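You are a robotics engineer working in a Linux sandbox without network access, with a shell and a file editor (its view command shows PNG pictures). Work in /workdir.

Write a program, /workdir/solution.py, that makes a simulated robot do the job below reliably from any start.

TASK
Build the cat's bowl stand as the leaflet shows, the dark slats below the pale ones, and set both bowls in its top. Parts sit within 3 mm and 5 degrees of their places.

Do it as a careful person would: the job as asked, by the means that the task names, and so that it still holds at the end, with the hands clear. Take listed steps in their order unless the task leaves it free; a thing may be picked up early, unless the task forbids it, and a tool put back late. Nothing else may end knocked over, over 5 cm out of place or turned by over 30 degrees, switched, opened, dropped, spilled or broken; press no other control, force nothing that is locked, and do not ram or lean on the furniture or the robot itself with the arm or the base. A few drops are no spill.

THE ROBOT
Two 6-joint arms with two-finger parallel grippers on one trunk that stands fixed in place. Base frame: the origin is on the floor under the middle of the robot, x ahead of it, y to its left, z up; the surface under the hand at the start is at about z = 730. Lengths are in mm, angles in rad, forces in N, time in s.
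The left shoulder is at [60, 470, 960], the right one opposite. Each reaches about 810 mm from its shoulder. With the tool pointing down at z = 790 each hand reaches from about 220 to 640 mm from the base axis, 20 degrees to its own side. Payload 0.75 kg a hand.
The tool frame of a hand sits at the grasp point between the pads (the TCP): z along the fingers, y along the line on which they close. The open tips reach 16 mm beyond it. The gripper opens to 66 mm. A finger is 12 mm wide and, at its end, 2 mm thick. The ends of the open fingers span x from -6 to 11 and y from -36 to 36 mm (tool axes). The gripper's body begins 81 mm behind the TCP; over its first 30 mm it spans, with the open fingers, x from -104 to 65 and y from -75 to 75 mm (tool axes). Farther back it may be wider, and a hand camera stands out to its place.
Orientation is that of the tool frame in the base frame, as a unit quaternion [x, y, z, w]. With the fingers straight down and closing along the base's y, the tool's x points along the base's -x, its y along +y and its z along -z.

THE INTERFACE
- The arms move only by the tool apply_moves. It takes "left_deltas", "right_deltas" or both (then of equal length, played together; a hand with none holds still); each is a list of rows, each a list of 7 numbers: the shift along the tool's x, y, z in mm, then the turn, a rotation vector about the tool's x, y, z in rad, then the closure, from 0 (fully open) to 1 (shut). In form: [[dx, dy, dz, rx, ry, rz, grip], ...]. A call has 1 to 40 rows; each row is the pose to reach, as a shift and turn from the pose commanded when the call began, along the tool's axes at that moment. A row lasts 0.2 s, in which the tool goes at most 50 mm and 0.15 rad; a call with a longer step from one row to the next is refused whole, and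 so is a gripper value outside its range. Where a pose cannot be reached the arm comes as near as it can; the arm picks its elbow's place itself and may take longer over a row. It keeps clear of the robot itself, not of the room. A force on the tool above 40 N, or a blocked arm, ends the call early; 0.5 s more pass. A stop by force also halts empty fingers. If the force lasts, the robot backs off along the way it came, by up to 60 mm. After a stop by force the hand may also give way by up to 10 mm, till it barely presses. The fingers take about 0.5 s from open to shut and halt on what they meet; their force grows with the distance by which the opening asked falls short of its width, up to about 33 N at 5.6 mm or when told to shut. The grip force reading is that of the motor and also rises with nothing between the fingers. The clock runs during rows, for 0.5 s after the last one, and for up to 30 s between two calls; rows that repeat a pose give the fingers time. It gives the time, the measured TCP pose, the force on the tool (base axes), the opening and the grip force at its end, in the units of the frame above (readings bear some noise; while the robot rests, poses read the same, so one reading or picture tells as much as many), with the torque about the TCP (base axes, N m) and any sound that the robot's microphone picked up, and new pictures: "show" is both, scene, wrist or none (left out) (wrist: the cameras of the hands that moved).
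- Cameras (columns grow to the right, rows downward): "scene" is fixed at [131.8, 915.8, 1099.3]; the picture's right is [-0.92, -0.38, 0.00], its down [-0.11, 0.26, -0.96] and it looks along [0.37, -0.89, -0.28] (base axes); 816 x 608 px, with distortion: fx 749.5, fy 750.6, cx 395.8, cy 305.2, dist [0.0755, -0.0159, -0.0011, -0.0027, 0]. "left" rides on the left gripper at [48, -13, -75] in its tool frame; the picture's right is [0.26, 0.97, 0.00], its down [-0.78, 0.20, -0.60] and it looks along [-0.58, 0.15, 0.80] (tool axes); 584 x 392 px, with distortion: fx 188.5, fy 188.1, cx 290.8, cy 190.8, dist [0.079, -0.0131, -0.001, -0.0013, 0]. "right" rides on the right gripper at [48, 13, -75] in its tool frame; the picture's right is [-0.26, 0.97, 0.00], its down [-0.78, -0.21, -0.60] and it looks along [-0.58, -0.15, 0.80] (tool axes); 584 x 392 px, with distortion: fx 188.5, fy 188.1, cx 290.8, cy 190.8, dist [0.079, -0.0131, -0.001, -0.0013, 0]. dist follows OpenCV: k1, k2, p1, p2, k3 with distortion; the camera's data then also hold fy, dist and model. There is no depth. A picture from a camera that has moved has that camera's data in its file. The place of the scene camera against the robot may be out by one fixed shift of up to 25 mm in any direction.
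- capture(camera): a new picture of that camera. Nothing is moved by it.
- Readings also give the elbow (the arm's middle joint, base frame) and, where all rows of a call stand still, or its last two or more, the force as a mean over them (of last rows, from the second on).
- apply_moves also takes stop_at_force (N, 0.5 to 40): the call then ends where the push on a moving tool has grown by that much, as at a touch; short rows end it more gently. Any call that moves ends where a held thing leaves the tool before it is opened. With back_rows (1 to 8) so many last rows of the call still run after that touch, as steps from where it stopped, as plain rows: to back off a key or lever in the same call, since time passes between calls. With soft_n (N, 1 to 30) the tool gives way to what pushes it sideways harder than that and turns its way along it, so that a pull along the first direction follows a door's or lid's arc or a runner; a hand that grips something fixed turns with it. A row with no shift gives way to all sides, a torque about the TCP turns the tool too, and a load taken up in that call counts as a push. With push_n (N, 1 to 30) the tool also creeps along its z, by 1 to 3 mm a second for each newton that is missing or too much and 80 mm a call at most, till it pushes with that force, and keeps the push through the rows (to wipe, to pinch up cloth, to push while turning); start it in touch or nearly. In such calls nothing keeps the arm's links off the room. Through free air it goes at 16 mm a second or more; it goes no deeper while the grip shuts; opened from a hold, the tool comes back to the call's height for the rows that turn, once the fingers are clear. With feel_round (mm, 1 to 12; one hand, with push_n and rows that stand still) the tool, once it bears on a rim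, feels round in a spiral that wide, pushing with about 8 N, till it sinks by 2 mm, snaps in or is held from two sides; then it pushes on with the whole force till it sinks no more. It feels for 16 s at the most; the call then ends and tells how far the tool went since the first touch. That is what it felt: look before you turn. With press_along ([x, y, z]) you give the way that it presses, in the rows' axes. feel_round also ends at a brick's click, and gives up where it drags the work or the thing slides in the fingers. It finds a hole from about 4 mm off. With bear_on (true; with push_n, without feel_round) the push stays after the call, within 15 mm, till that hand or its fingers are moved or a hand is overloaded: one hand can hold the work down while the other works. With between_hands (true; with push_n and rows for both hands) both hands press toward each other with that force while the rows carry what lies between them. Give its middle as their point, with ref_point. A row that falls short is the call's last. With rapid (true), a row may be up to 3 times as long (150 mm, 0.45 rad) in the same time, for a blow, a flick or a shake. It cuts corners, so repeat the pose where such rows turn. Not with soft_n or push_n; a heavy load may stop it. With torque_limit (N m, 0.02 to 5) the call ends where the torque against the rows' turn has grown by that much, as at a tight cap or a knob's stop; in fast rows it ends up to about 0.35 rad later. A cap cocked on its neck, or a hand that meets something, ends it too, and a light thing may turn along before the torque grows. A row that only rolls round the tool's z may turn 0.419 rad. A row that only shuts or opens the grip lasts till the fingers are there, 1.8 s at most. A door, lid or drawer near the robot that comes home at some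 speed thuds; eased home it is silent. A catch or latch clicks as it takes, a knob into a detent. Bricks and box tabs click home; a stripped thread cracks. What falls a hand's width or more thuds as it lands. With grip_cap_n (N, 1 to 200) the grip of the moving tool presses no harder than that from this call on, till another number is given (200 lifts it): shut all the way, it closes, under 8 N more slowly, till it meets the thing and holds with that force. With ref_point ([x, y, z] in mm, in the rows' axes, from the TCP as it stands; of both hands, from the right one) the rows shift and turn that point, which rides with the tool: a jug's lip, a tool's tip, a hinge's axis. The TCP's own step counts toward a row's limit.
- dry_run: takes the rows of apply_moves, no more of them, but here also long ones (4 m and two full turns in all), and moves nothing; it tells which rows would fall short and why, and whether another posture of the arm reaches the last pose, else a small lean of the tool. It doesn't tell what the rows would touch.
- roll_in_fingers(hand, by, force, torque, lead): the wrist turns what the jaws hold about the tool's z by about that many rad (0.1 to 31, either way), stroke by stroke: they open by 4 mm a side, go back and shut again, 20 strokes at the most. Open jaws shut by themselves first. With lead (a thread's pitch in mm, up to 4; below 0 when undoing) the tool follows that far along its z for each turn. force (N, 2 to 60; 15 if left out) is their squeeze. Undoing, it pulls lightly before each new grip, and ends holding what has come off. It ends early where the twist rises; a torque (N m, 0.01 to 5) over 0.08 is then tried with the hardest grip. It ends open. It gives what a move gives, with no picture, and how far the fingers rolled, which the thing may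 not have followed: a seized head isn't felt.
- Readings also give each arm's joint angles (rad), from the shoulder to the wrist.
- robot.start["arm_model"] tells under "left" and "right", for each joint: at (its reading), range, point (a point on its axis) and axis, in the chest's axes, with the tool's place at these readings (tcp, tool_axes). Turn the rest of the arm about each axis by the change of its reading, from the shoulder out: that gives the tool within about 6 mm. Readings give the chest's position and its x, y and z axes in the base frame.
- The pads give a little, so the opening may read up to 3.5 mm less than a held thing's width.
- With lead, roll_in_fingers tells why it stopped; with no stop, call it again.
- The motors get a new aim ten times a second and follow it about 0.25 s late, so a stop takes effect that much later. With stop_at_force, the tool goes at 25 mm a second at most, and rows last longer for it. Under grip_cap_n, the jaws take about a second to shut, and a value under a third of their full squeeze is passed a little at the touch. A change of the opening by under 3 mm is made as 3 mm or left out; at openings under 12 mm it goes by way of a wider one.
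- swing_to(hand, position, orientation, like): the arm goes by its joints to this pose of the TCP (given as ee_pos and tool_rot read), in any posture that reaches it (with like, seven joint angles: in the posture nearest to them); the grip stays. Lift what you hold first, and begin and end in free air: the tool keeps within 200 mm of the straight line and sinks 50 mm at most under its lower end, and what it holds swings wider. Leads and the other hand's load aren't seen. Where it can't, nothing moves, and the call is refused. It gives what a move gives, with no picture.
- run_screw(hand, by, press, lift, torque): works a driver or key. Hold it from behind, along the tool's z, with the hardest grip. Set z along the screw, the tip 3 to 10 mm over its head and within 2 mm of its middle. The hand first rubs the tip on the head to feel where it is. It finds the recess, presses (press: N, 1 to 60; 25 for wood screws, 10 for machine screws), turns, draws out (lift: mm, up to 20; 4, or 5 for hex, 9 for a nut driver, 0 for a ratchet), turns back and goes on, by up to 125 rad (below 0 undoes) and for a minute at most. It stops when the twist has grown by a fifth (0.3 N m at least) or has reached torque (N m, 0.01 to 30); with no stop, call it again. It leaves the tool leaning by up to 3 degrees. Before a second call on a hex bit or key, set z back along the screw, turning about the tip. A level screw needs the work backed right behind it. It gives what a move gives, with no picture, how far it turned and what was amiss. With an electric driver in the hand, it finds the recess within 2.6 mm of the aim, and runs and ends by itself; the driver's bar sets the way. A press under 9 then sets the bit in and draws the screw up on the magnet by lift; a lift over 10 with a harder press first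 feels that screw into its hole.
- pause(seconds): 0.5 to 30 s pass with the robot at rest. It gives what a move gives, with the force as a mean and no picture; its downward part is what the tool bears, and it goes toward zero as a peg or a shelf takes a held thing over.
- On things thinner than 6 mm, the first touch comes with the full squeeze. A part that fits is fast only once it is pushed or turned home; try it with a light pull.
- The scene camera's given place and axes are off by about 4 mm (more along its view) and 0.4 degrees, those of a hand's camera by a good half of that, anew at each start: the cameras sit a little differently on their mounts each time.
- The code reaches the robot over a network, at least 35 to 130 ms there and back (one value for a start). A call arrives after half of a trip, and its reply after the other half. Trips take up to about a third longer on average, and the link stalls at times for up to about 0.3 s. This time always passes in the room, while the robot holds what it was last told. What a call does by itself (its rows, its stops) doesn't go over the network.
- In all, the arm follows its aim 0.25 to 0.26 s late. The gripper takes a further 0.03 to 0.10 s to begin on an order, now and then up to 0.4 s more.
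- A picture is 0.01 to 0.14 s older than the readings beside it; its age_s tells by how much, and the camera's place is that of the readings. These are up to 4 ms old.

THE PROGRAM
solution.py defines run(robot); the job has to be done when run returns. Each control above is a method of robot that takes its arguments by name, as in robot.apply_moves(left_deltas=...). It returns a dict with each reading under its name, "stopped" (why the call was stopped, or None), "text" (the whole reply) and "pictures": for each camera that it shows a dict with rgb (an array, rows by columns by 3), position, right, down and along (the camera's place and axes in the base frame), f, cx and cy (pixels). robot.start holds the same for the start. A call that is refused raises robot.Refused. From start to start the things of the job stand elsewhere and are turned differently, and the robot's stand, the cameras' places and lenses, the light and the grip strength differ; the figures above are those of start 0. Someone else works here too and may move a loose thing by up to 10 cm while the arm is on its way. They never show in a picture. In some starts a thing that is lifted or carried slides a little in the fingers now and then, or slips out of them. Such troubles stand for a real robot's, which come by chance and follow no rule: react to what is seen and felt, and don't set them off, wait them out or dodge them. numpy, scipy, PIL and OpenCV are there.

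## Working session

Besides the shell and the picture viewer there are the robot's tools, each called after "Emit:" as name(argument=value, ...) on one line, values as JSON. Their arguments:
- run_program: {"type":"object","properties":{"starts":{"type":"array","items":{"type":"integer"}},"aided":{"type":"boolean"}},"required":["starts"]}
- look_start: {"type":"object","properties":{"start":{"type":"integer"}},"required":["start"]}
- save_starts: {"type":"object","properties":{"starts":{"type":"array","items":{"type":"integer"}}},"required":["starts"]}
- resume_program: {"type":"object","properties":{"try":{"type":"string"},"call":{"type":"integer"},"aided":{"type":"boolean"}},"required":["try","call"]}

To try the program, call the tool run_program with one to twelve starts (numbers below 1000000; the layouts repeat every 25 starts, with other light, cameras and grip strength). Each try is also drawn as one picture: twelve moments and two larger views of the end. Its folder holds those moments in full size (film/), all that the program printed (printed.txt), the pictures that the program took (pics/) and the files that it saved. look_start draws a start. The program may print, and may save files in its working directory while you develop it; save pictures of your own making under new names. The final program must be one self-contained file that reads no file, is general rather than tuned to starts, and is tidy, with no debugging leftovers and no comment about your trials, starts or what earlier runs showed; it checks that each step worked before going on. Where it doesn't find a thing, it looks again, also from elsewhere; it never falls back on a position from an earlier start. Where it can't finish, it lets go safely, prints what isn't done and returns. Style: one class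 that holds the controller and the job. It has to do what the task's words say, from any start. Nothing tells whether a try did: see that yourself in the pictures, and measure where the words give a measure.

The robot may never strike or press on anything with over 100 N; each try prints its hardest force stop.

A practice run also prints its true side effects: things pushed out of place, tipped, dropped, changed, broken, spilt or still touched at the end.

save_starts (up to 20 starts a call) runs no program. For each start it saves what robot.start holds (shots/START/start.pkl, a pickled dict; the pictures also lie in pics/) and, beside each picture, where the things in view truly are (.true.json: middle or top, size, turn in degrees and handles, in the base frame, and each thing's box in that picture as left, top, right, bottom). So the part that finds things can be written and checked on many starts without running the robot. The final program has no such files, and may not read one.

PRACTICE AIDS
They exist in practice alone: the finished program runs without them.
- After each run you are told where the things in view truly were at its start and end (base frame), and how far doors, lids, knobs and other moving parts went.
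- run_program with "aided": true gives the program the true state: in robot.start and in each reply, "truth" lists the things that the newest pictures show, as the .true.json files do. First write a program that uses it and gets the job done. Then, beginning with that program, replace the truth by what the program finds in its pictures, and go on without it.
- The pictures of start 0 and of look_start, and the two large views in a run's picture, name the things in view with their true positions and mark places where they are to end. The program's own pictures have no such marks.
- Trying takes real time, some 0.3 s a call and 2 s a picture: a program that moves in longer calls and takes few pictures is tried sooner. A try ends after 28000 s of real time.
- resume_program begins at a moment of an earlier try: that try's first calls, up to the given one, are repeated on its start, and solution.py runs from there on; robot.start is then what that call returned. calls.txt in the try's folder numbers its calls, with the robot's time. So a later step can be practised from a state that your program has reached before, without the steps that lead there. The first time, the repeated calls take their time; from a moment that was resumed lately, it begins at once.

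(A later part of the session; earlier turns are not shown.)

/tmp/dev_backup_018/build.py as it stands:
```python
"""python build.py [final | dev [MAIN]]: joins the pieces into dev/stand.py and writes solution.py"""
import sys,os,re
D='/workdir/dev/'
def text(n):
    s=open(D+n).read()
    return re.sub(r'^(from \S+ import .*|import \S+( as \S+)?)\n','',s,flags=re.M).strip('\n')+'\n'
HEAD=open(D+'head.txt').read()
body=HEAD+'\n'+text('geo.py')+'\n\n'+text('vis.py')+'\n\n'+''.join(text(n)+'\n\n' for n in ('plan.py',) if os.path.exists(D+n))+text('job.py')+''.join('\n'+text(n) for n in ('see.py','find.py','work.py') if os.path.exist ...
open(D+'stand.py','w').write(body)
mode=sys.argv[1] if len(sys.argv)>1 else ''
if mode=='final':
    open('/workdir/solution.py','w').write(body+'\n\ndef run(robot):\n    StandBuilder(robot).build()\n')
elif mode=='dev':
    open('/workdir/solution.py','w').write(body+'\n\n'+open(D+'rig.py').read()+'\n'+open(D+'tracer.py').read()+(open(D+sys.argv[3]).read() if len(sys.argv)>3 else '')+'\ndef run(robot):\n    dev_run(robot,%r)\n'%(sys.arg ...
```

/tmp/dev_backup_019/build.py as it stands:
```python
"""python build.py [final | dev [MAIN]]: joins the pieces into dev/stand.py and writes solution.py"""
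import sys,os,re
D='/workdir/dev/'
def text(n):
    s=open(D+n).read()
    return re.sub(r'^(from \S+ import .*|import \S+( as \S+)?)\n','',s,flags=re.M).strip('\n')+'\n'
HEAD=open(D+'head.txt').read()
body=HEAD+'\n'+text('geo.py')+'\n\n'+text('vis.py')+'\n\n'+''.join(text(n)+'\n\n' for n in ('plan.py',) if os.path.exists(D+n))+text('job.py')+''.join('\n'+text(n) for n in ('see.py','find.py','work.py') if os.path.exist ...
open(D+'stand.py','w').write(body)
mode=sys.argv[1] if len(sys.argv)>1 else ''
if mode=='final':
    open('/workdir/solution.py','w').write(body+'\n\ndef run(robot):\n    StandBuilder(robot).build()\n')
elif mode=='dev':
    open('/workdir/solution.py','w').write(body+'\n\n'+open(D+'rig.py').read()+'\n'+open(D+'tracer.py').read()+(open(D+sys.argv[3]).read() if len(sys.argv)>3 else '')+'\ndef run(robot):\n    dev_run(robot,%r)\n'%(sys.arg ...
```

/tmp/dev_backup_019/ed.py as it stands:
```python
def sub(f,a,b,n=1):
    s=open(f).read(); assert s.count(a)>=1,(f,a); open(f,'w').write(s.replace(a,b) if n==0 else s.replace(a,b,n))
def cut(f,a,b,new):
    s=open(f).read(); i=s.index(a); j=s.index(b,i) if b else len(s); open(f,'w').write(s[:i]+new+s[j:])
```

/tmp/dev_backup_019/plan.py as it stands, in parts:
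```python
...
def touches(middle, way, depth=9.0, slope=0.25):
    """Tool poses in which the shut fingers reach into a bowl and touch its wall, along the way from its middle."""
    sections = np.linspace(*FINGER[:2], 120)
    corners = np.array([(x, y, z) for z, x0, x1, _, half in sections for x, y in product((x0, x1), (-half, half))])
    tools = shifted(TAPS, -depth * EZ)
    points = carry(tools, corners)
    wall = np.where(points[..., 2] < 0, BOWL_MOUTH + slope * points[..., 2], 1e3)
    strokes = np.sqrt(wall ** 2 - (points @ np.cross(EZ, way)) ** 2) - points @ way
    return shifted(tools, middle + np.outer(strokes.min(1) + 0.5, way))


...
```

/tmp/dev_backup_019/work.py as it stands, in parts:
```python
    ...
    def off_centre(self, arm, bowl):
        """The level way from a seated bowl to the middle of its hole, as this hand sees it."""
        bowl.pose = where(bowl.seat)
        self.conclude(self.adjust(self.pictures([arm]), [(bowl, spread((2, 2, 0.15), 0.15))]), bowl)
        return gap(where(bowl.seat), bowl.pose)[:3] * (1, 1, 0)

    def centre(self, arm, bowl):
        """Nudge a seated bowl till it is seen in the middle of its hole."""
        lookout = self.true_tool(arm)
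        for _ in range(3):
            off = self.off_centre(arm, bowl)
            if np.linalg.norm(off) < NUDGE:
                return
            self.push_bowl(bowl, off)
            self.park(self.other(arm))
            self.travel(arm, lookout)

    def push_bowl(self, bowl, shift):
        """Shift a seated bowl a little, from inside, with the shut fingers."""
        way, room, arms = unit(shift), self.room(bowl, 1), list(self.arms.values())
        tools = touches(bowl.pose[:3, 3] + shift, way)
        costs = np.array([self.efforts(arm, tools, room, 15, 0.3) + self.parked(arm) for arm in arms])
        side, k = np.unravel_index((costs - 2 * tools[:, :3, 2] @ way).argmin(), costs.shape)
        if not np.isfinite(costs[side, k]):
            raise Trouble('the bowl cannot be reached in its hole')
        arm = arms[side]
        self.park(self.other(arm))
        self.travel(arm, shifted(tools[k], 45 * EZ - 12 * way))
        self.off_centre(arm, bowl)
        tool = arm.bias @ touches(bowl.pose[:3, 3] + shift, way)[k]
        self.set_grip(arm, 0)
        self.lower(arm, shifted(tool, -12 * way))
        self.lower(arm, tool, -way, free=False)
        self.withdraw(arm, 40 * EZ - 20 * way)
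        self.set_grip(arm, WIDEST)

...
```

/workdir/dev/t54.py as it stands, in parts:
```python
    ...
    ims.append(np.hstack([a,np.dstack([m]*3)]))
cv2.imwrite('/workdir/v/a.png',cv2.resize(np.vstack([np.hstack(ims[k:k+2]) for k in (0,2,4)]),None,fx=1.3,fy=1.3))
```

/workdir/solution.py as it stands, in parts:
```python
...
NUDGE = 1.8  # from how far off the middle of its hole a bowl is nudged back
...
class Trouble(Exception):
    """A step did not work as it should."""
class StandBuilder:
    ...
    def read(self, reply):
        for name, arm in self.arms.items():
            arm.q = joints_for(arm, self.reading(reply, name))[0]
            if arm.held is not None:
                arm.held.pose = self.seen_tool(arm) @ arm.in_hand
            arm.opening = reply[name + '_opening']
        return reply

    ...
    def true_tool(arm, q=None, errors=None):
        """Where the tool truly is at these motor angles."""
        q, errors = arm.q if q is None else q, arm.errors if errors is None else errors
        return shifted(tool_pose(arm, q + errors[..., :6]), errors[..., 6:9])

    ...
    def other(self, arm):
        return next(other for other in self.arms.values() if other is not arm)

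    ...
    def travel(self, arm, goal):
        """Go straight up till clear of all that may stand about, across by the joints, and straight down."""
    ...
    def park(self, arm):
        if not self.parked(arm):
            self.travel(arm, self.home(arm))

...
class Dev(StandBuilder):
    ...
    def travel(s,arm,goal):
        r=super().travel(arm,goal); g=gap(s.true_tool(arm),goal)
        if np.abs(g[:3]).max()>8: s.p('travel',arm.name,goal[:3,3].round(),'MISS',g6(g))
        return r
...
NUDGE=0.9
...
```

```bash
cd /workdir/dev; export OMP_NUM_THREADS=1 OPENBLAS_NUM_THREADS=1; python - <<'EOF'
from ed import *
cut('work.py','    def centre(self, arm, bowl):','    def push_bowl(','''    def centre(self, arm, bowl):
        """Nudge a seated bowl till it is seen in the middle of its hole."""
        lookout, off = self.true_tool(arm), self.off_centre(arm, bowl)
        pushes = 0
        while np.linalg.norm(off) > NUDGE + 0.1 * pushes:
            if pushes == 6:
                bowl.seat.part = bowl.seat = None
                raise Trouble('the bowl does not stay in the middle of its hole')
            self.push_bowl(bowl, off)
            self.park(self.other(arm))
            self.travel(arm, lookout)
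            off, pushes = self.off_centre(arm, bowl), pushes + 1

''')
sub('plan.py',"np.outer(strokes.min(1) + 0.5, way)","np.outer(strokes.min(1), way)")
EOF
python build.py final; wc /workdir/solution.py; awk 'length>120{print FILENAME": "FNR}' /workdir/solution.py; sed -n 1,330p /workdir/solution.py
```

```text
  2138  13928 113830 /workdir/solution.py
"""Builds the cat's bowl stand with two arms."""
from contextlib import suppress
from itertools import product
from types import SimpleNamespace as Record

import cv2
import numpy as np
from scipy.linalg import block_diag
from scipy.ndimage import label, maximum_filter, uniform_filter
from scipy.spatial import cKDTree
from scipy.spatial.transform import Rotation

# ---------------------------------------------------------------- rigid motions

EX, EY, EZ = np.eye(3)
rad = np.radians


def unit(v):
    v = np.asarray(v, float)
    return v / np.maximum(np.linalg.norm(v, axis=-1, keepdims=True), 1e-12)


def turn(vector):
    """Rotation matrices of rotation vectors."""
    vector = np.asarray(vector, float)
    return Rotation.from_rotvec(vector.reshape(-1, 3)).as_matrix().reshape(vector.shape + (3,))


def turn_of(matrix):
    """Rotation vectors of rotation matrices (or of poses)."""
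    matrix = np.asarray(matrix)[..., :3, :3]
    return Rotation.from_matrix(matrix.reshape(-1, 3, 3)).as_rotvec().reshape(matrix.shape[:-1])


def pose(place=(0, 0, 0), axes=np.eye(3)):
    """4 x 4 poses from places and rotation matrices."""
    place, axes = np.asarray(place, float), np.asarray(axes, float)
    out = np.zeros(np.broadcast_shapes(place.shape[:-1], axes.shape[:-2]) + (4, 4))
    out[..., :3, :3], out[..., :3, 3], out[..., 3, 3] = axes, place, 1.0
    return out


def spin(axis, angle):
    """Poses that only turn about an axis through the origin."""
    return pose(axes=turn(np.multiply.outer(angle, axis)))


def inverse(T):
    back = np.swapaxes(T[..., :3, :3], -1, -2)
    return pose(-(back @ T[..., :3, 3:])[..., 0], back)


def carry(T, points):
    """Points (n, 3) of a frame, in the frame that the pose T is given in."""
    return points @ np.swapaxes(T[..., :3, :3], -1, -2) + T[..., None, :3, 3]


def nudge(T, step):
    """T shifted by step[:3] and turned about its own origin by step[3:], both in outer axes."""
    step = np.asarray(step, float)
    return pose(T[..., :3, 3] + step[..., :3], turn(step[..., 3:]) @ T[..., :3, :3])


def gap(A, B):
    """The step that nudges B onto A."""
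    return np.concatenate([A[..., :3, 3] - B[..., :3, 3],
                           turn_of(A[..., :3, :3] @ np.swapaxes(B[..., :3, :3], -1, -2))], -1)


def shifted(T, shift):
    return pose(T[..., :3, 3] + shift, T[..., :3, :3])


def among(item, items):
    return any(item is other for other in items)


def skew(v):
    return np.cross(np.eye(3), v)


# ---------------------------------------------------------------- arm kinematics
# Joints: waist, shoulder, elbow, forearm roll, wrist pitch, wrist roll. With all
# six at zero the arm points straight up.

JOINT_AXES = np.array([EZ, EY, EY, EZ, EY, EZ])


def link_poses(arm, q):
    """Poses of the six joints' frames and of the tool, (..., 7, 4, 4)."""
    q = np.asarray(q, float)
    lengths = [0, 0, arm.upper, 0, arm.fore, 0]
    T, out = pose(arm.shoulder), []
    for j in range(6):
        T = T @ pose(lengths[j] * EZ) @ spin(JOINT_AXES[j], q[..., j])
        out.append(T)
    return np.stack(out + [T @ pose(arm.tool * EZ)], -3)


def tool_pose(arm, q):
    return link_poses(arm, q)[..., 6, :, :]


def jacobian(arm, q):
    """Shift and turn of the tool for each joint's turn, (..., 6, 6)."""
    links = link_poses(arm, q)
    axes = (links[..., :6, :3, :3] @ JOINT_AXES[..., None])[..., 0]
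    lever = links[..., 6:, :3, 3] - links[..., :6, :3, 3]
    return np.swapaxes(np.concatenate([np.cross(axes, lever), axes], -1), -1, -2)


def joints_for(arm, T, least_bend=0.0):
    """Elbow-up joint angles for tool poses, and the wrist's distance from the shoulder."""
    wrist = T[..., :3, 3] - arm.tool * T[..., :3, 2] - arm.shoulder
    span = np.linalg.norm(wrist, axis=-1)
    waist = np.arctan2(wrist[..., 1], wrist[..., 0])
    elbow = np.arccos(np.clip((span ** 2 - arm.upper ** 2 - arm.fore ** 2) / (2 * arm.upper * arm.fore),
                              -1, np.cos(least_bend)))
    shoulder = np.arccos(wrist[..., 2] / span) - np.arctan2(arm.fore * np.sin(elbow),
                                                            arm.upper + arm.fore * np.cos(elbow))
    W = inverse(spin(EZ, waist) @ spin(EY, shoulder + elbow)) @ T
    return np.stack([waist, shoulder, elbow, np.arctan2(W[..., 1, 2], W[..., 0, 2]),
                     np.arccos(np.clip(W[..., 2, 2], -1, 1)),
                     np.arctan2(W[..., 2, 1], -W[..., 2, 0])], -1), span


def tool_at(place, heading=0.0, lean=0.0):
    """Tool pointing down, then leaned toward the heading; its camera trails behind."""
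    return pose(place) @ spin(EZ, heading) @ spin(EY, np.pi - np.asarray(lean))


# ---------------------------------------------------------------- shapes
# A shape has boxes (what it hides), hulls (what it may touch) and edges (what a camera sees
# of it). An edge is a row of its two ends and the outward normals of the faces that meet at it.


def box(x, y, z):
    return np.array([x, y, z], float).T


def outline_edges(corners, z, side=1):
    """Edges round a level face that looks up (side 1) or down; a hole runs clockwise."""
    a = np.column_stack([corners, np.full(len(corners), z)])
    b = np.roll(a, -1, 0)
    return np.stack([a, b, np.tile(side * EZ, (len(a), 1)), unit(np.cross(b - a, EZ))], 1)


def upright_edges(corners, low, high):
    ring = outline_edges(corners, low)
    return np.stack([ring[:, 0], ring[:, 0] + (high - low) * EZ, ring[:, 3], np.roll(ring[:, 3], 1, 0)], 1)


def prism_edges(corners, low, high):
    return np.concatenate([outline_edges(corners, high), outline_edges(corners, low, -1),
                           upright_edges(corners, low, high)])


def rectangle(x, y, at=(0, 0)):
    return np.array([[x, y], [-x, y], [-x, -y], [x, -y]]) + at


def circle(radius, at=(0, 0), count=48):
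    angle = np.arange(count) * 2 * np.pi / count
    return radius * np.column_stack([np.cos(angle), np.sin(angle)]) + at


def box_points(span, spacing=1e3):
    """Points on the faces of a box; its corners, if they may lie far apart."""
    grid = np.stack(np.meshgrid(*[np.linspace(a, b, int((b - a) / spacing) + 2) for a, b in span.T]), -1).reshape(-1, 3)
    return grid[(grid[:, None] == span).any((1, 2))]


def make_shape(name, kind, boxes, edges, hulls=None, bevel=0.0):
    pieces, lines = [], []
    for line, (a, b, first, second) in enumerate(np.concatenate(edges) if edges else ()):
        cuts = np.linspace(a, b, int(np.ceil(np.linalg.norm(b - a) / 32)) + 1)
        pieces += [(p, q, first, second) for p, q in zip(cuts, cuts[1:])]
        lines += [line] * (len(cuts) - 1)
    boxes = np.array(boxes)
    return Record(name=name, kind=kind, bevel=bevel, boxes=boxes, edges=np.array(pieces), lines=np.array(lines),
                  hulls=hulls or [box_points(b) for b in boxes],
                  bounds=np.array([boxes[:, 0].min(0), boxes[:, 1].max(0)]),
                  points=np.vstack(hulls or [box_points(b, 14) for b in boxes]))


def board_shape(name, kind, x, y, z, holes=(), bevel=0.0):
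    """A slab about its middle, with half sizes x, y, z and holes in its upper face."""
    return make_shape(name, kind, [box((-x, x), (-y, y), (-z, z))],
                      [prism_edges(rectangle(x, y), -z, z)] + [outline_edges(h[::-1], z) for h in holes], bevel=bevel)


def leg_shape(half=14.0, tenon=8.0, groove=4.6, body=32.0, end=47.0, chamfer=2.4):
    """Upright about its middle, with the grooves in its +x and +y faces."""
    section = np.array([(half, half), (groove, half), (groove, tenon), (-groove, tenon), (-groove, half),
                        (-half, half), (-half, -half), (half, -half), (half, -groove), (tenon, -groove),
                        (tenon, groove), (half, groove)])
    square, tip, length = rectangle(tenon, tenon), rectangle(tenon - chamfer, tenon - chamfer), (-body, body)
    edges = prism_edges(section, -body, body)
    flush = np.isclose(np.abs(edges[:, :2, :2]).max((1, 2)), tenon) & (edges[:, 0, 2] == edges[:, 1, 2])
    return make_shape('leg', 'orange',
                      [box((-half, tenon), (-half, tenon), length), box((-half, half), (-half, -groove), length),
                       box((-half, -groove), (-half, half), length), box((groove, half), (groove, half), length),
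                       box((-tenon, tenon), (-tenon, tenon), (chamfer - end, end - chamfer)),
                       box((chamfer - tenon, tenon - chamfer), (chamfer - tenon, tenon - chamfer), (-end, end))],
                      [edges[~flush],
                       upright_edges(square, body, end - chamfer), upright_edges(square, chamfer - end, -body),
                       outline_edges(square, end - chamfer), outline_edges(square, chamfer - end, -1),
                       outline_edges(tip, end), outline_edges(tip, -end, -1)],
                      [box_points(box((-half, half), (-half, half), (z, z + 8))) for z in np.arange(-body, body, 8)] +
                      [box_points(box((-tenon, tenon), (-tenon, tenon), z)) for z in ((-end, -body), (body, end))])


def bowl_shape(outer=57.6, bead=0.7, base=39.0, height=39.0):
    """About the middle of the bead that runs round its flange."""
    rim = outline_edges(circle(outer), bead)
    return make_shape('bowl', 'steel',
                      [box((-x, x), (-y, y), (-height, -2)) for x, y in ((base, 18), (18, base), (31, 31))],
                      [rim, outline_edges(circle(BOWL_MOUTH)[::-1], -1)],
                      [np.vstack([rim[:, 0], outline_edges(circle(base), -height)[:, 0]])])


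def solid(*boxes):
    """A shape that only hides and hinders."""
    return make_shape('link', 'plain', [box(*b) for b in boxes], [])


def thing(shape, place):
    return Record(shape=shape, pose=place, seat=None, support=np.zeros((1, 2)))


# The kit, in mm. The long sides of plinth, top, rack, slats and panels run along their y.
CORNERS = rectangle(60.0, 140.0)
BOWL_HOLES = np.array([(0, -66.0), (0, 66.0)])
BOWL_MOUTH = 48.6
RACK_HOLES = np.array([(0, y) for y in (-108.0, -36.0, 36.0, 108.0)])
PLINTH = board_shape('plinth', 'pale', 80, 160, 10, [rectangle(8.4, 8.4, at) for at in CORNERS])
TOP = board_shape('top', 'pale', 80, 160, 8,
                  [rectangle(8.7, 8.7, at) for at in CORNERS] + [circle(52.8, at) for at in BOWL_HOLES])
RACK = board_shape('rack', 'pale', 20, 135, 8, [rectangle(9.2, 9.2, at) for at in RACK_HOLES])
LEG = leg_shape()
PALE_SLAT = board_shape('pale slat', 'pale', 4, 130.5, 16, bevel=1.2)
DARK_SLAT = board_shape('dark slat', 'dark', 4, 130.5, 16, bevel=1.5)
PANEL = board_shape('end panel', 'pale', 4, 50.5, 31.5, bevel=1.2)
BOWL = bowl_shape()
KIT = ((PLINTH, 1), (RACK, 1), (TOP, 1), (LEG, 4), (DARK_SLAT, 2), (PALE_SLAT, 2), (PANEL, 2), (BOWL, 2))
# How each stands as it is laid out: the height of its upper face, and how far its place and turn may be off.
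RESTS = {'plinth': (23, (4, 4, 0.5), (0.2, 0.2, 2)),
         'rack': (16, (4, 4, 1), (0.3, 0.3, 2)),
         'top': (34, (4, 4, 2), (1, 1, 2)),
         'pale slat': (31, (2.5, 10, 1.5), (0.7, 1.5, 1.5)),
         'dark slat': (31, (2.5, 10, 1.5), (0.7, 1.5, 1.5)),
         'end panel': (62, (2.5, 5, 1.5), (1, 2, 3)),
         'bowl': (39, (6, 6, 5), (10, 10, 0.1))}
# How each may lie after a fall, in degrees: its headings, pitches and rolls.
FALLS = {'top': (range(0, 180, 5), range(-30, 31, 6), range(-30, 31, 10)),
         'pale slat': (range(0, 180, 4), range(-32, 33, 4), range(0, 180, 45)),
         'end panel': (range(0, 180, 9), range(-30, 31, 10), range(0, 180, 15)),
         'bowl': ([0], range(-36, 37, 9), range(-36, 37, 9))}
ROLLS = spin(EY, rad(np.arange(0, 180, 30)))


def attitudes(headings, pitches=(0,), rolls=(0,)):
    turns = spin(EZ, rad(headings))[:, None, None] @ spin(EX, rad(pitches))[:, None] @ spin(EY, rad(rolls))
    return turns.reshape(-1, 4, 4)


def resting_doubt(body):
    """How far a body that was found may be off, given that it rests on something."""
    if body.shape is LEG or body.pose[2, 2] ** 2 < 0.98:
        return spread(3, 5)
    return spread(*RESTS[body.shape.name][1:], body.pose)


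def doubt_of(body, distance):
    """The covariance of a body whose corners may be off by about this distance."""
    half = np.ptp(body.shape.points, axis=0) / 2
    return spread(distance, np.degrees(distance / np.maximum(np.sqrt(half @ half - half ** 2), 35)), body.pose)


def inside(points, body, margin=0.0):
    """Which points lie in the body, widened by the margin."""
    inner = carry(inverse(body.pose), points)[:, None]
    return ((inner > body.shape.boxes[:, 0] - margin) & (inner < body.shape.boxes[:, 1] + margin)).all(2).any(1)


def overlap(first, second):
    """Whether two bodies would fill the same space."""
    return any(inside(carry(a.pose, a.shape.points * 0.7 + a.shape.bounds.mean(0) * 0.3), b).mean() > 0.1
               for a, b in ((first, second), (second, first)))


# ---------------------------------------------------------------- cameras

def camera_pose(picture):
    axes = np.column_stack([picture['right'], picture['down'], picture['along']])
    return pose(picture['position'], Rotation.from_matrix(axes).as_matrix())


def project(view, points):
    """Pixels of points given in the camera's frame; far outside for what it cannot see."""
    k1, k2, p1, p2, k3 = view.dist
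    depth = np.maximum(points[..., 2], 1.0)
    x, y = points[..., 0] / depth, points[..., 1] / depth
    r2 = x * x + y * y
    gain = 1 + r2 * (k1 + r2 * (k2 + r2 * k3))
    u = view.f[0] * (x * gain + 2 * p1 * x * y + p2 * (r2 + 2 * x * x)) + view.centre[0]
    v = view.f[1] * (y * gain + 2 * p2 * x * y + p1 * (r2 + 2 * y * y)) + view.centre[1]
    hidden = (r2 > view.field) | (points[..., 2] < 5)
    return np.stack([np.where(hidden, -1e3, u), np.where(hidden, -1e3, v)], -1)


def pixels(view, points):
    """Pixels of points given in the world."""
    camera = view.pose @ view.mount
    return project(view, (points - camera[:3, 3]) @ camera[:3, :3])


def sample(image, at):
    """Interpolated values at pixels (..., 2); zero outside the picture."""
    flat = at.reshape(-1, 2).astype(np.float32)
    padded = np.concatenate([flat, np.zeros((-len(flat) % 1024, 2), np.float32)]).reshape(-1, 1024, 2)
    if not len(flat):
        return np.zeros(at.shape[:-1] + image.shape[2:], image.dtype)
    values = cv2.remap(image, padded, None, cv2.INTER_LINEAR)
    return values.reshape((-1,) + image.shape[2:])[:len(flat)].reshape(at.shape[:-1] + image.shape[2:])


def make_view(picture, place, mount=np.eye(4)):
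    rgb = np.asarray(picture['rgb'], np.float32)
```

```bash
cd /workdir; cp solution.py /tmp/final_v1.py; grep -n -i "truth\|debug\|run 0\|start [0-9]\|open(\|pickle\|todo" solution.py; python -c "import ast;ast.parse(open('solution.py').read())"
```

```text
(no output)
```

Emit:
run_program(starts=[100,101,102,103,104,105,106,107])

```text
start 100: the program ran to its end; ended at 904 s after 534 calls; force stops 0; side effects: none; picture: runs/020_start100/film.png
truly, at the start (base frame, mm): grooved leg middle [363.0, 1.0, 789.0], turned 160.0 degrees; grooved leg middle [451.0, 145.0, 756.0], turned -173.0 degrees; grooved leg middle [355.0, 85.0, 789.0], turned -116.0 degrees; grooved leg middle [448.0, -105.0, 756.0], turned 70.0 degrees; dark side slat middle [515.0, -140.0, 758.0], turned 0.0 degrees; dark side slat middle [515.0, -206.0, 758.0], turned 0.0 degrees; pale side slat middle [515.0, -172.0, 758.0], turned 0.0 degrees; pale side slat middle [515.0, -240.0, 758.0], turned 0.0 degrees; end panel middle [435.0, 480.0, 774.0], turned 0.0 degrees; end panel middle [575.0, 480.0, 774.0], turned 0.0 degrees; stand top middle [520.0, 360.0, 768.0], turned 0.0 degrees; cat bowl middle [418.0, -364.0, 763.0], turned -62.0 degrees; cat bowl middle [590.0, -323.0, 763.0], turned -90.0 degrees; stand plinth middle [560.0, 62.0, 753.0], turned -90.0 degrees; bowl stand job board middle [595.0, 62.0, 745.0], turned -90.0 degrees
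truly, at the end (base frame, mm): grooved leg middle [500.0, -78.0, 797.0], turned 0.0 degrees; grooved leg middle [620.0, 202.0, 797.0], turned 180.0 degrees; grooved leg middle [500.0, 202.0, 797.0], turned -90.0 degrees; grooved leg middle [620.0, -78.0, 797.0], turned 180.0 degrees; dark side slat middle [500.0, 63.0, 781.0], turned 90.0 degrees; pale side slat middle [500.0, 62.0, 812.0], turned 90.0 degrees; end panel middle [561.0, 202.0, 797.0], turned 0.0 degrees; stand top middle [560.0, 62.0, 837.0], turned 90.0 degrees; cat bowl middle [560.0, 128.0, 828.0], turned -164.0 degrees; cat bowl middle [561.0, -6.0, 828.0], turned -162.0 degrees; scrap tray middle [612.0, -450.0, 741.0], turned -90.0 degrees; clogged filter middle [695.0, -450.0, 747.0], turned -90.0 degrees
The stand is built and both bowls are in it.

start 101: the program ran to its end; ended at 922 s after 551 calls; force stops 0; side effects: none; picture: runs/020_start101/film.png
truly, at the start (base frame, mm): grooved leg middle [468.0, -42.0, 774.0], turned -62.0 degrees; grooved leg middle [366.0, -79.0, 789.0], turned 100.0 degrees; grooved leg middle [334.0, 20.0, 756.0], turned -113.0 degrees; grooved leg middle [359.0, -22.0, 789.0], turned 49.0 degrees; dark side slat middle [515.0, -138.0, 758.0], turned 0.0 degrees; dark side slat middle [515.0, -206.0, 758.0], turned 0.0 degrees; pale side slat middle [515.0, -172.0, 758.0], turned 0.0 degrees; pale side slat middle [515.0, -240.0, 758.0], turned 0.0 degrees; end panel middle [435.0, 480.0, 774.0], turned 0.0 degrees; end panel middle [575.0, 480.0, 774.0], turned 0.0 degrees; stand top middle [520.0, 360.0, 768.0], turned 0.0 degrees; cat bowl middle [407.0, -382.0, 763.0], turned -74.0 degrees; cat bowl middle [609.0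, -319.0, 763.0], turned 89.0 degrees; stand plinth middle [560.0, 62.0, 753.0], turned -90.0 degrees; bowl stand job board middle [595.0, 62.0, 745.0], turned -90.0 degrees
truly, at the end (base frame, mm): grooved leg middle [620.0, 203.0, 797.0], turned -180.0 degrees; grooved leg middle [500.0, 202.0, 797.0], turned -90.0 degrees; grooved leg middle [622.0, -77.0, 797.0], turned -180.0 degrees; grooved leg middle [501.0, -78.0, 797.0], turned 1.0 degrees; dark side slat middle [501.0, 62.0, 781.0], turned 90.0 degrees; pale side slat middle [501.0, 63.0, 812.0], turned 90.0 degrees; end panel middle [561.0, -77.0, 797.0], turned 0.0 degrees; stand top middle [561.0, 63.0, 837.0], turned 90.0 degrees; cat bowl middle [560.0, 128.0, 828.0], turned -165.0 degrees; cat bowl middle [563.0, -3.0, 828.0], turned 75.0 degrees; scrap tray middle [612.0, -450.0, 741.0], turned -90.0 degrees
The stand is built and both bowls are in it.

start 102: the program ran to its end; ended at 855 s after 526 calls; force stops 0; side effects: none; picture: runs/020_start102/film.png
truly, at the start (base frame, mm): grooved leg middle [366.0, 173.0, 789.0], turned 34.0 degrees; grooved leg middle [373.0, 234.0, 789.0], turned -13.0 degrees; grooved leg middle [376.0, -92.0, 789.0], turned 11.0 degrees; grooved leg middle [346.0, -148.0, 789.0], turned 37.0 degrees; dark side slat middle [515.0, -138.0, 758.0], turned 0.0 degrees; dark side slat middle [515.0, -206.0, 758.0], turned 0.0 degrees; pale side slat middle [515.0, -172.0, 758.0], turned 0.0 degrees; pale side slat middle [515.0, -240.0, 758.0], turned 0.0 degrees; end panel middle [435.0, 480.0, 774.0], turned 0.0 degrees; end panel middle [575.0, 480.0, 774.0], turned 0.0 degrees; stand top middle [520.0, 360.0, 768.0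], turned 0.0 degrees; cat bowl middle [440.0, -323.0, 763.0], turned -90.0 degrees; cat bowl middle [590.0, -323.0, 763.0], turned -90.0 degrees; stand plinth middle [560.0, 62.0, 753.0], turned -90.0 degrees
truly, at the end (base frame, mm): grooved leg middle [620.0, 202.0, 797.0], turned 180.0 degrees; grooved leg middle [500.0, 202.0, 797.0], turned -90.0 degrees; grooved leg middle [619.0, -78.0, 797.0], turned 90.0 degrees; grooved leg middle [499.0, -78.0, 797.0], turned 0.0 degrees; dark side slat middle [500.0, 62.0, 781.0], turned 90.0 degrees; pale side slat middle [499.0, 62.0, 812.0], turned 90.0 degrees; end panel middle [559.0, 202.0, 797.0], turned 0.0 degrees; stand top middle [559.0, 62.0, 837.0], turned -90.0 degrees; cat bowl middle [560.0, 127.0, 828.0], turned -90.0 degrees; cat bowl middle [561.0, -2.0, 828.0], turned -110.0 degrees; scrap tray middle [612.0, -450.0, 741.0], turned -90.0 degrees; clogged filter middle [695.0, -450.0, 747.0], turned -90.0 degrees
The stand is built and both bowls are in it.

start 103: the program ran to its end; ended at 864 s after 535 calls; force stops 0; side effects: none; picture: runs/020_start103/film.png
truly, at the start (base frame, mm): grooved leg middle [342.0, 157.0, 789.0], turned 168.0 degrees; grooved leg middle [389.0, 239.0, 789.0], turned -46.0 degrees; grooved leg middle [450.0, 212.0, 789.0], turned 5.0 degrees; grooved leg middle [553.0, -316.0, 789.0], turned 91.0 degrees; dark side slat middle [515.0, -138.0, 758.0], turned 0.0 degrees; dark side slat middle [515.0, -206.0, 758.0], turned 0.0 degrees; pale side slat middle [515.0, -172.0, 758.0], turned 0.0 degrees; pale side slat middle [366.0, -131.0, 758.0], turned 89.0 degrees; end panel middle [435.0, 480.0, 774.0], turned 0.0 degrees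; end panel middle [575.0, 480.0, 774.0], turned 0.0 degrees; stand top middle [520.0, 360.0, 768.0], turned 0.0 degrees; cat bowl middle [428.0, -396.0, 762.0], turned 69.0 degrees; cat bowl middle [674.0, -305.0, 763.0], turned -124.0 degrees; stand plinth middle [560.0, 62.0, 753.0], turned -90.0 degrees; bowl stand job board middle [595.0, 62.0, 745.0], turned -90.0 degrees
truly, at the end (base frame, mm): grooved leg middle [619.0, -78.0, 797.0], turned 90.0 degrees; grooved leg middle [500.0, 202.0, 797.0], turned -90.0 degrees; grooved leg middle [620.0, 202.0, 797.0], turned 180.0 degrees; grooved leg middle [499.0, -78.0, 797.0], turned 0.0 degrees; dark side slat middle [499.0, 62.0, 781.0], turned 90.0 degrees; pale side slat middle [500.0, 62.0, 812.0], turned 90.0 degrees; end panel middle [561.0, 202.0, 797.0], turned 0.0 degrees; stand top middle [560.0, 62.0, 837.0], turned 90.0 degrees; cat bowl middle [561.0, -4.0, 828.0], turned 173.0 degrees; cat bowl middle [561.0, 129.0, 828.0], turned -106.0 degrees; scrap tray middle [612.0, -450.0, 741.0], turned -90.0 degrees; clogged filter middle [695.0, -450.0, 747.0], turned -90.0 degrees
The stand is built and both bowls are in it.

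start 104: the program ran to its end; ended at 968 s after 565 calls; force stops 0; side effects: none; picture: runs/020_start104/film.png
truly, at the start (base frame, mm): grooved leg middle [349.0, -84.0, 789.0], turned 53.0 degrees; grooved leg middle [471.0, 98.0, 776.0], turned -113.0 degrees; grooved leg middle [384.0, 215.0, 789.0], turned 167.0 degrees; grooved leg middle [353.0, -175.0, 789.0], turned -161.0 degrees; dark side slat middle [515.0, -138.0, 758.0], turned 0.0 degrees; dark side slat middle [515.0, -206.0, 758.0], turned 0.0 degrees; pale side slat middle [515.0, -172.0, 758.0], turned 0.0 degrees; pale side slat middle [515.0, -240.0, 758.0], turned 0.0 degrees; end panel middle [435.0, 480.0, 774.0], turned 0.0 degrees; end panel middle [575.0, 480.0, 774.0], turned 0.0 degrees; stand top middle [520.0, 360.0, 768.0], turned 0.0 degrees; cat bowl middle [418.0, -386.0, 763.0], turned 129.0 degrees; cat bowl middle [590.0, -323.0, 763.0], turned -90.0 degrees; stand plinth middle [560.0, 62.0, 753.0], turned -90.0 degrees; bowl stand job board middle [595.0, 62.0, 745.0], turned -90.0 degrees; scrap tray middle [612.0, -450.0, 741.0], turned -90.0 degrees
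truly, at the end (base frame, mm): grooved leg middle [501.0, -78.0, 797.0], turned 0.0 degrees; grooved leg middle [621.0, -78.0, 797.0], turned 90.0 degrees; grooved leg middle [620.0, 202.0, 797.0], turned -180.0 degrees; grooved leg middle [500.0, 202.0, 797.0], turned -90.0 degrees; dark side slat middle [500.0, 62.0, 781.0], turned 90.0 degrees; pale side slat middle [500.0, 62.0, 812.0], turned 90.0 degrees; end panel middle [560.0, 202.0, 797.0], turned 0.0 degrees; stand top middle [560.0, 62.0, 837.0], turned -90.0 degrees; cat bowl middle [559.0, 128.0, 828.0], turned 158.0 degrees; cat bowl middle [561.0, -3.0, 828.0], turned -164.0 degrees; scrap tray middle [612.0, -450.0, 741.0], turned -90.0 degrees
The stand is built and both bowls are in it.

start 105: the program ran to its end; ended at 995 s after 566 calls; force stops 0; side effects: none; picture: runs/020_start105/film.png
truly, at the start (base frame, mm): grooved leg middle [366.0, 251.0, 773.0], turned -2.0 degrees; grooved leg middle [311.0, 28.0, 789.0], turned -168.0 degrees; grooved leg middle [320.0, 234.0, 789.0], turned -1.0 degrees; grooved leg middle [395.0, -72.0, 789.0], turned 178.0 degrees; dark side slat middle [465.0, -138.0, 758.0], turned 0.0 degrees; dark side slat middle [465.0, -206.0, 758.0], turned 0.0 degrees; pale side slat middle [465.0, -172.0, 758.0], turned 0.0 degrees; pale side slat middle [287.0, -176.0, 758.0], turned -88.0 degrees; end panel middle [385.0, 480.0, 774.0], turned 0.0 degrees; end panel middle [525.0, 480.0, 774.0], turned 0.0 degrees; stand top middle [470.0, 360.0, 768.0], turned 0.0 degrees; cat bowl middle [387.0, -359.0, 763.0], turned 91.0 degrees; cat bowl middle [540.0, -323.0, 763.0], turned -90.0 degrees; stand plinth middle [510.0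, 62.0, 753.0], turned -90.0 degrees; bowl stand job board middle [545.0, 62.0, 745.0], turned -90.0 degrees
truly, at the end (base frame, mm): grooved leg middle [570.0, 202.0, 797.0], turned -180.0 degrees; grooved leg middle [450.0, 202.0, 797.0], turned -90.0 degrees; grooved leg middle [450.0, -78.0, 797.0], turned 0.0 degrees; dark side slat middle [450.0, 62.0, 781.0], turned 90.0 degrees; pale side slat middle [450.0, 62.0, 812.0], turned 90.0 degrees; end panel middle [510.0, -77.0, 797.0], turned -180.0 degrees; end panel middle [510.0, 202.0, 797.0], turned 0.0 degrees; stand top middle [510.0, 62.0, 837.0], turned 90.0 degrees; cat bowl middle [510.0, 129.0, 828.0], turned -12.0 degrees; cat bowl middle [510.0, -3.0, 828.0], turned -123.0 degrees; scrap tray middle [562.0, -450.0, 741.0], turned -90.0 degrees; clogged filter middle [645.0, -450.0, 747.0], turned -90.0 degrees; stand plinth middle [510.0, 62.0, 753.0], turned -90.0 degrees; baffle nut middle [740.0, -450.0, 833.0], turned -90.0 degrees; trap bowl middle [740.0, -450.0, 828.0], turned -90.0 degrees
The stand is built and both bowls are in it.

start 106: the program ran to its end; ended at 1316 s after 614 calls; force stops 0; side effects: none; picture: runs/020_start106/film.png
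truly, at the start (base frame, mm): grooved leg middle [350.0, 176.0, 789.0], turned -160.0 degrees; grooved leg middle [449.0, 133.0, 789.0], turned 17.0 degrees; grooved leg middle [348.0, 100.0, 789.0], turned -180.0 degrees; grooved leg middle [441.0, -93.0, 789.0], turned 135.0 degrees; dark side slat middle [515.0, -138.0, 758.0], turned 0.0 degrees; dark side slat middle [515.0, -206.0, 758.0], turned 0.0 degrees; pale side slat middle [515.0, -172.0, 758.0], turned 0.0 degrees; pale side slat middle [515.0, -240.0, 758.0], turned 0.0 degrees; end panel middle [435.0, 480.0, 774.0], turned 0.0 degrees; end panel middle [575.0, 480.0, 774.0], turned 0.0 degrees; stand top middle [520.0, 360.0, 768.0], turned 0.0 degrees; cat bowl middle [440.0, -323.0, 763.0], turned -90.0 degrees; cat bowl middle [590.0, -323.0, 763.0], turned -90.0 degrees; stand plinth middle [560.0, 62.0, 753.0], turned -90.0 degrees; bowl stand job board middle [595.0, 62.0, 745.0], turned -90.0 degrees; bowl stand leaflet middle [766.0, 62.0, 875.0], turned -90.0 degrees
truly, at the end (base frame, mm): grooved leg middle [475.0, 213.0, 797.0], turned -92.0 degrees; grooved leg middle [595.0, 210.0, 797.0], turned 178.0 degrees; grooved leg middle [587.0, -70.0, 797.0], turned 88.0 degrees; grooved leg middle [467.0, -67.0, 797.0], turned -2.0 degrees; dark side slat middle [411.0, 97.0, 774.0], turned 91.0 degrees; dark side slat middle [591.0, 70.0, 781.0], turned 88.0 degrees; pale side slat middle [515.0, -172.0, 758.0], turned 0.0 degrees; pale side slat middle [515.0, -240.0, 758.0], turned 0.0 degrees; end panel middle [435.0, 480.0, 774.0], turned 0.0 degrees; end panel middle [575.0, 480.0, 774.0], turned 0.0 degrees; stand top middle [520.0, 360.0, 768.0], turned 0.0 degrees; cat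 bowl middle [440.0, -323.0, 763.0], turned -90.0 degrees; cat bowl middle [590.0, -323.0, 763.0], turned -90.0 degrees; scrap tray middle [612.0, -450.0, 741.0], turned -90.0 degrees; stand plinth middle [531.0, 72.0, 753.0], turned -92.0 degrees; clogged filter middle [695.0, -450.0, 747.0], turned -90.0 degrees
Trying anew, as the near dark slat does not sit right
Trying anew, as the plinth has been moved
Trying anew, as no dark slat is found within reach
Trying anew, as no dark slat is found within reach
Trying anew, as no dark slat is found within reach
Trying anew, as no dark slat is found within reach
Trying anew, as no dark slat is found within reach
Trying anew, as no dark slat is found within reach
Trying anew, as no dark slat is found within reach
Stopped because no dark slat is found within reach
Not done: near dark slat, far pale slat, near pale slat, right end panel, left end panel, top, right bowl, left bowl

start 107: the program ran to its end; ended at 1091 s after 631 calls; force stops 0; side effects: none; picture: runs/020_start107/film.png
truly, at the start (base frame, mm): grooved leg middle [369.0, 122.0, 789.0], turned -60.0 degrees; grooved leg middle [355.0, 71.0, 789.0], turned -40.0 degrees; grooved leg middle [468.0, 94.0, 774.0], turned 180.0 degrees; grooved leg middle [355.0, -32.0, 789.0], turned -43.0 degrees; dark side slat middle [515.0, -138.0, 758.0], turned 0.0 degrees; dark side slat middle [515.0, -206.0, 758.0], turned 0.0 degrees; pale side slat middle [515.0, -172.0, 758.0], turned 0.0 degrees; pale side slat middle [515.0, -240.0, 758.0], turned 0.0 degrees; end panel middle [435.0, 480.0, 774.0], turned 0.0 degrees; end panel middle [575.0, 480.0, 774.0], turned 0.0 degrees; stand top middle [520.0, 360.0, 768.0], turned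 0.0 degrees; cat bowl middle [404.0, -366.0, 763.0], turned 21.0 degrees; cat bowl middle [590.0, -323.0, 763.0], turned -90.0 degrees; stand plinth middle [560.0, 62.0, 753.0], turned -90.0 degrees; bowl stand job board middle [595.0, 62.0, 745.0], turned -90.0 degrees
truly, at the end (base frame, mm): grooved leg middle [501.0, 202.0, 797.0], turned -90.0 degrees; grooved leg middle [621.0, 202.0, 797.0], turned 180.0 degrees; grooved leg middle [620.0, -78.0, 797.0], turned 90.0 degrees; grooved leg middle [500.0, -78.0, 797.0], turned 0.0 degrees; dark side slat middle [500.0, 63.0, 781.0], turned 90.0 degrees; pale side slat middle [500.0, 62.0, 812.0], turned 90.0 degrees; end panel middle [560.0, -78.0, 797.0], turned 180.0 degrees; end panel middle [561.0, 202.0, 797.0], turned 0.0 degrees; stand top middle [561.0, 62.0, 837.0], turned -90.0 degrees; cat bowl middle [560.0, -4.0, 828.0], turned -42.0 degrees; cat bowl middle [561.0, 127.0, 828.0], turned -74.0 degrees; scrap tray middle [612.0, -450.0, 741.0], turned -90.0 degrees
Trying anew, as the right hand was stopped: stopped in row 5 (right hand): the held thing left the tool; the commanded pose is now the measured one
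The stand is built and both bowls are in it.
```

View /workdir/runs/020_start106/film.png

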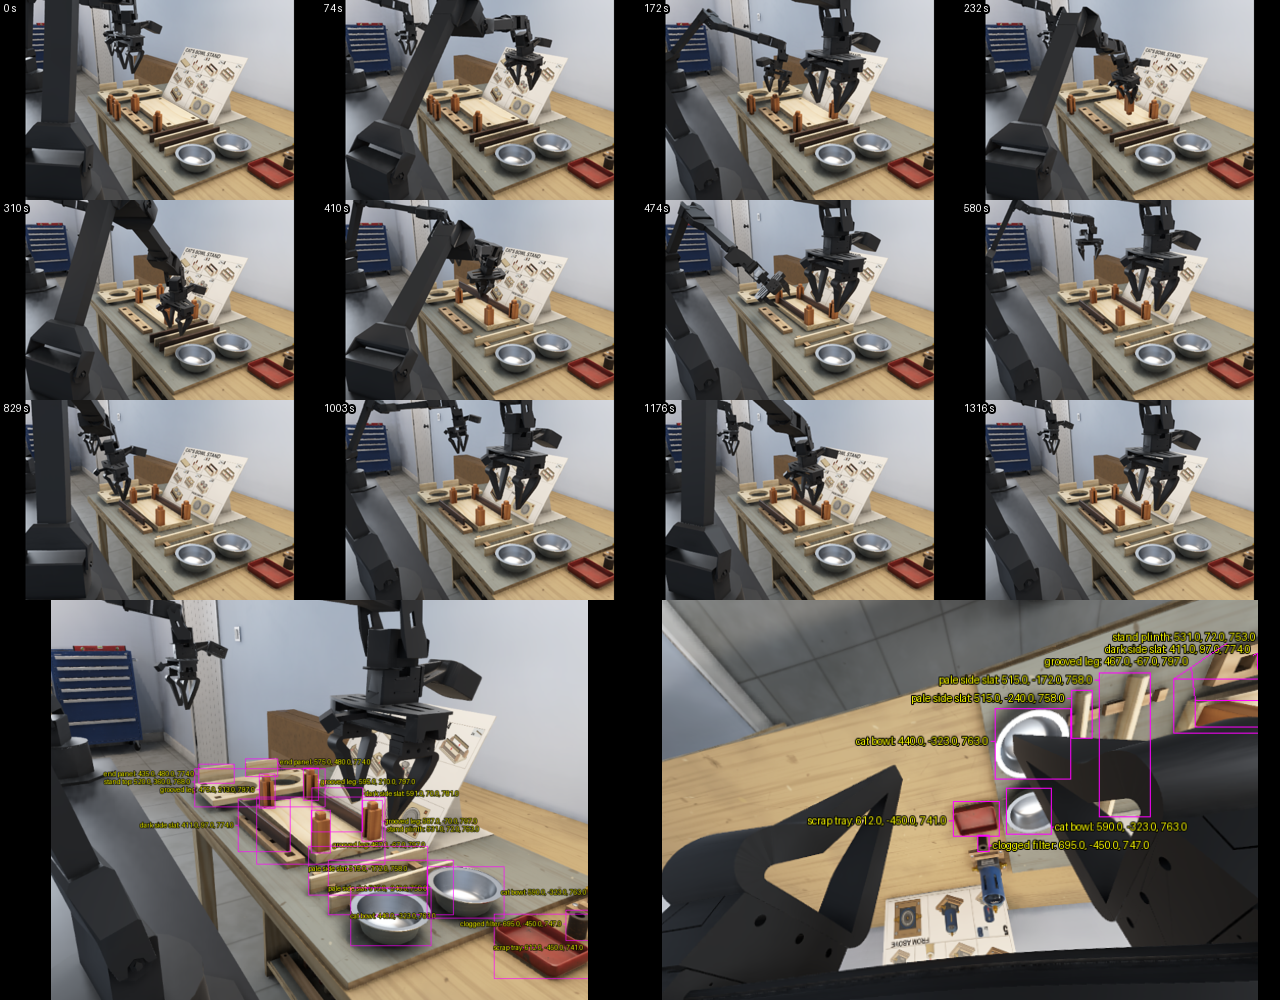

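```bash
cd /workdir; ls runs/020_start106 runs/020_start106/film; ls runs/020_start106/pics | wc -l; sed -n 1,3p runs/020_start106/calls.txt | cut -c1-200; sed -n 195,275p runs/020_start106/calls.txt | cut -c1-110
```

```text
runs/020_start106:
calls.txt
film
film.png
pics
printed.txt
solution.py

runs/020_start106/film:
00_0s.png
01_74s.png
02_172s.png
03_232s.png
04_310s.png
05_410s.png
06_474s.png
07_580s.png
08_829s.png
09_1003s.png
10_1176s.png
11_1316s.png
556
1 1.4 s swing_to
2 3.0 s swing_to
3 3.1 s capture
195 365.3 s capture
196 365.4 s capture
197 365.5 s capture
198 368.2 s apply_moves
199 368.3 s capture
200 368.4 s capture
201 370.6 s apply_moves
202 370.6 s capture
203 370.7 s capture
204 370.8 s capture
205 373.5 s apply_moves
206 375.1 s apply_moves
207 376.1 s apply_moves
208 377.0 s apply_moves
209 378.8 s apply_moves
210 380.0 s apply_moves
211 380.0 s capture
212 380.1 s capture
213 380.2 s capture
214 386.6 s apply_moves
215 389.9 s apply_moves
216 390.0 s capture
217 390.1 s capture
218 391.6 s apply_moves
219 393.6 s apply_moves
220 395.5 s apply_moves
221 396.5 s apply_moves
222 398.1 s apply_moves
223 398.1 s capture
224 406.1 s apply_moves
225 409.8 s apply_moves
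226 409.8 s capture
227 409.9 s capture
228 410.0 s capture
229 412.6 s apply_moves
230 412.7 s capture
231 412.8 s capture
232 415.1 s apply_moves
233 415.1 s capture
234 415.2 s capture
235 415.3 s capture
236 418.1 s apply_moves
237 419.8 s apply_moves
238 421.2 s apply_moves
239 422.0 s apply_moves
240 423.4 s apply_moves
241 425.1 s apply_moves
242 426.3 s apply_moves
243 426.3 s capture
244 426.4 s capture
245 426.5 s capture
246 432.9 s apply_moves
247 436.2 s apply_moves
248 436.2 s capture
249 438.7 s apply_moves
250 438.8 s capture
251 442.9 s apply_moves
252 448.4 s apply_moves
253 448.4 s capture
254 450.6 s apply_moves
255 450.7 s capture
256 450.8 s capture
257 460.7 s apply_moves
258 467.1 s apply_moves
259 467.1 s capture
260 467.2 s capture
261 473.8 s apply_moves
262 473.8 s capture
263 473.9 s capture
264 482.0 s apply_moves
265 482.1 s capture
266 482.2 s capture
267 487.3 s apply_moves
268 487.4 s capture
269 487.4 s capture
270 489.1 s apply_moves
271 490.9 s apply_moves
272 492.9 s apply_moves
273 493.8 s apply_moves
274 495.4 s apply_moves
275 495.4 s capture
```

```bash
cd /workdir/runs/020_start106; ls pics | grep png | sed -n 85,125p | tr '\n' ' '; cat printed.txt | head -3; cat pics/$(ls pics | grep json | sed -n 100p) | cut -c1-600
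```

```text
219_right.png 220_scene.png 222_left.png 223_right.png 225_left.png 226_right.png 227_scene.png 234_left.png 235_right.png 236_scene.png 239_right.png 240_scene.png 246_right.png 249_right.png 250_left.png 251_scene.png 253_right.png 254_left.png 256_right.png 257_left.png 258_scene.png 266_right.png 267_left.png 268_scene.png 271_left.png 273_left.png 276_right.png 279_right.png 280_scene.png 283_left.png 284_scene.png 286_left.png 287_scene.png 289_left.png 290_scene.png 292_left.png 293_scene.png 299_left.png 302_left.png 303_right.png 304_scene.png Trying anew, as the near dark slat does not sit right
Trying anew, as the plinth has been moved
Trying anew, as no dark slat is found within reach
{"position": [33.7, -793.5, 1173.5], "right": [0.8785, -0.4778, 0.0], "down": [-0.1598, -0.2939, -0.9424], "along": [0.4502, 0.8279, -0.3345], "f": 720.7, "cx": 395.8, "cy": 305.2, "fy": 721.7, "dist": [0.0755, -0.0159, -0.0011, -0.0027, 0], "model": "radial", "age_s": 0.036}
```

```bash
cd /workdir/runs/020_start106; cat > /workdir/dev/sheet.py <<'EOF'
"""sheet.py RUN_startS cols name...: pictures of a try -> v/a.png (scene pictures cropped by CROP=x0,y0,x1,y1)"""
import sys,cv2,glob,os,numpy as np
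d='/workdir/runs/'+sys.argv[1]+'/pics/'; cols=int(sys.argv[2]); ims=[]
for n in sys.argv[3:]:
    f=glob.glob(d+n+'_*.png')[0]; im=cv2.imread(f)
    if 'scene' in f and 'CROP' in os.environ: x0,y0,x1,y1=map(int,os.environ['CROP'].split(',')); im=im[y0:y1,x0:x1]
    im=cv2.resize(im,(520,350),interpolation=cv2.INTER_AREA); cv2.putText(im,os.path.basename(f)[:-4],(4,18),0,.6,(0,0,255),2); ims.append(im)
ims+=[ims[0]*0]*(-len(ims)%cols)
cv2.imwrite('/workdir/v/a.png',np.vstack([np.hstack(ims[k:k+cols]) for k in range(0,len(ims),cols)]))
EOF
CROP=230,190,590,430 python /workdir/dev/sheet.py 020_start106 3 249 250 251 256 257 258 266 267 268
```

```text
(no output)
```

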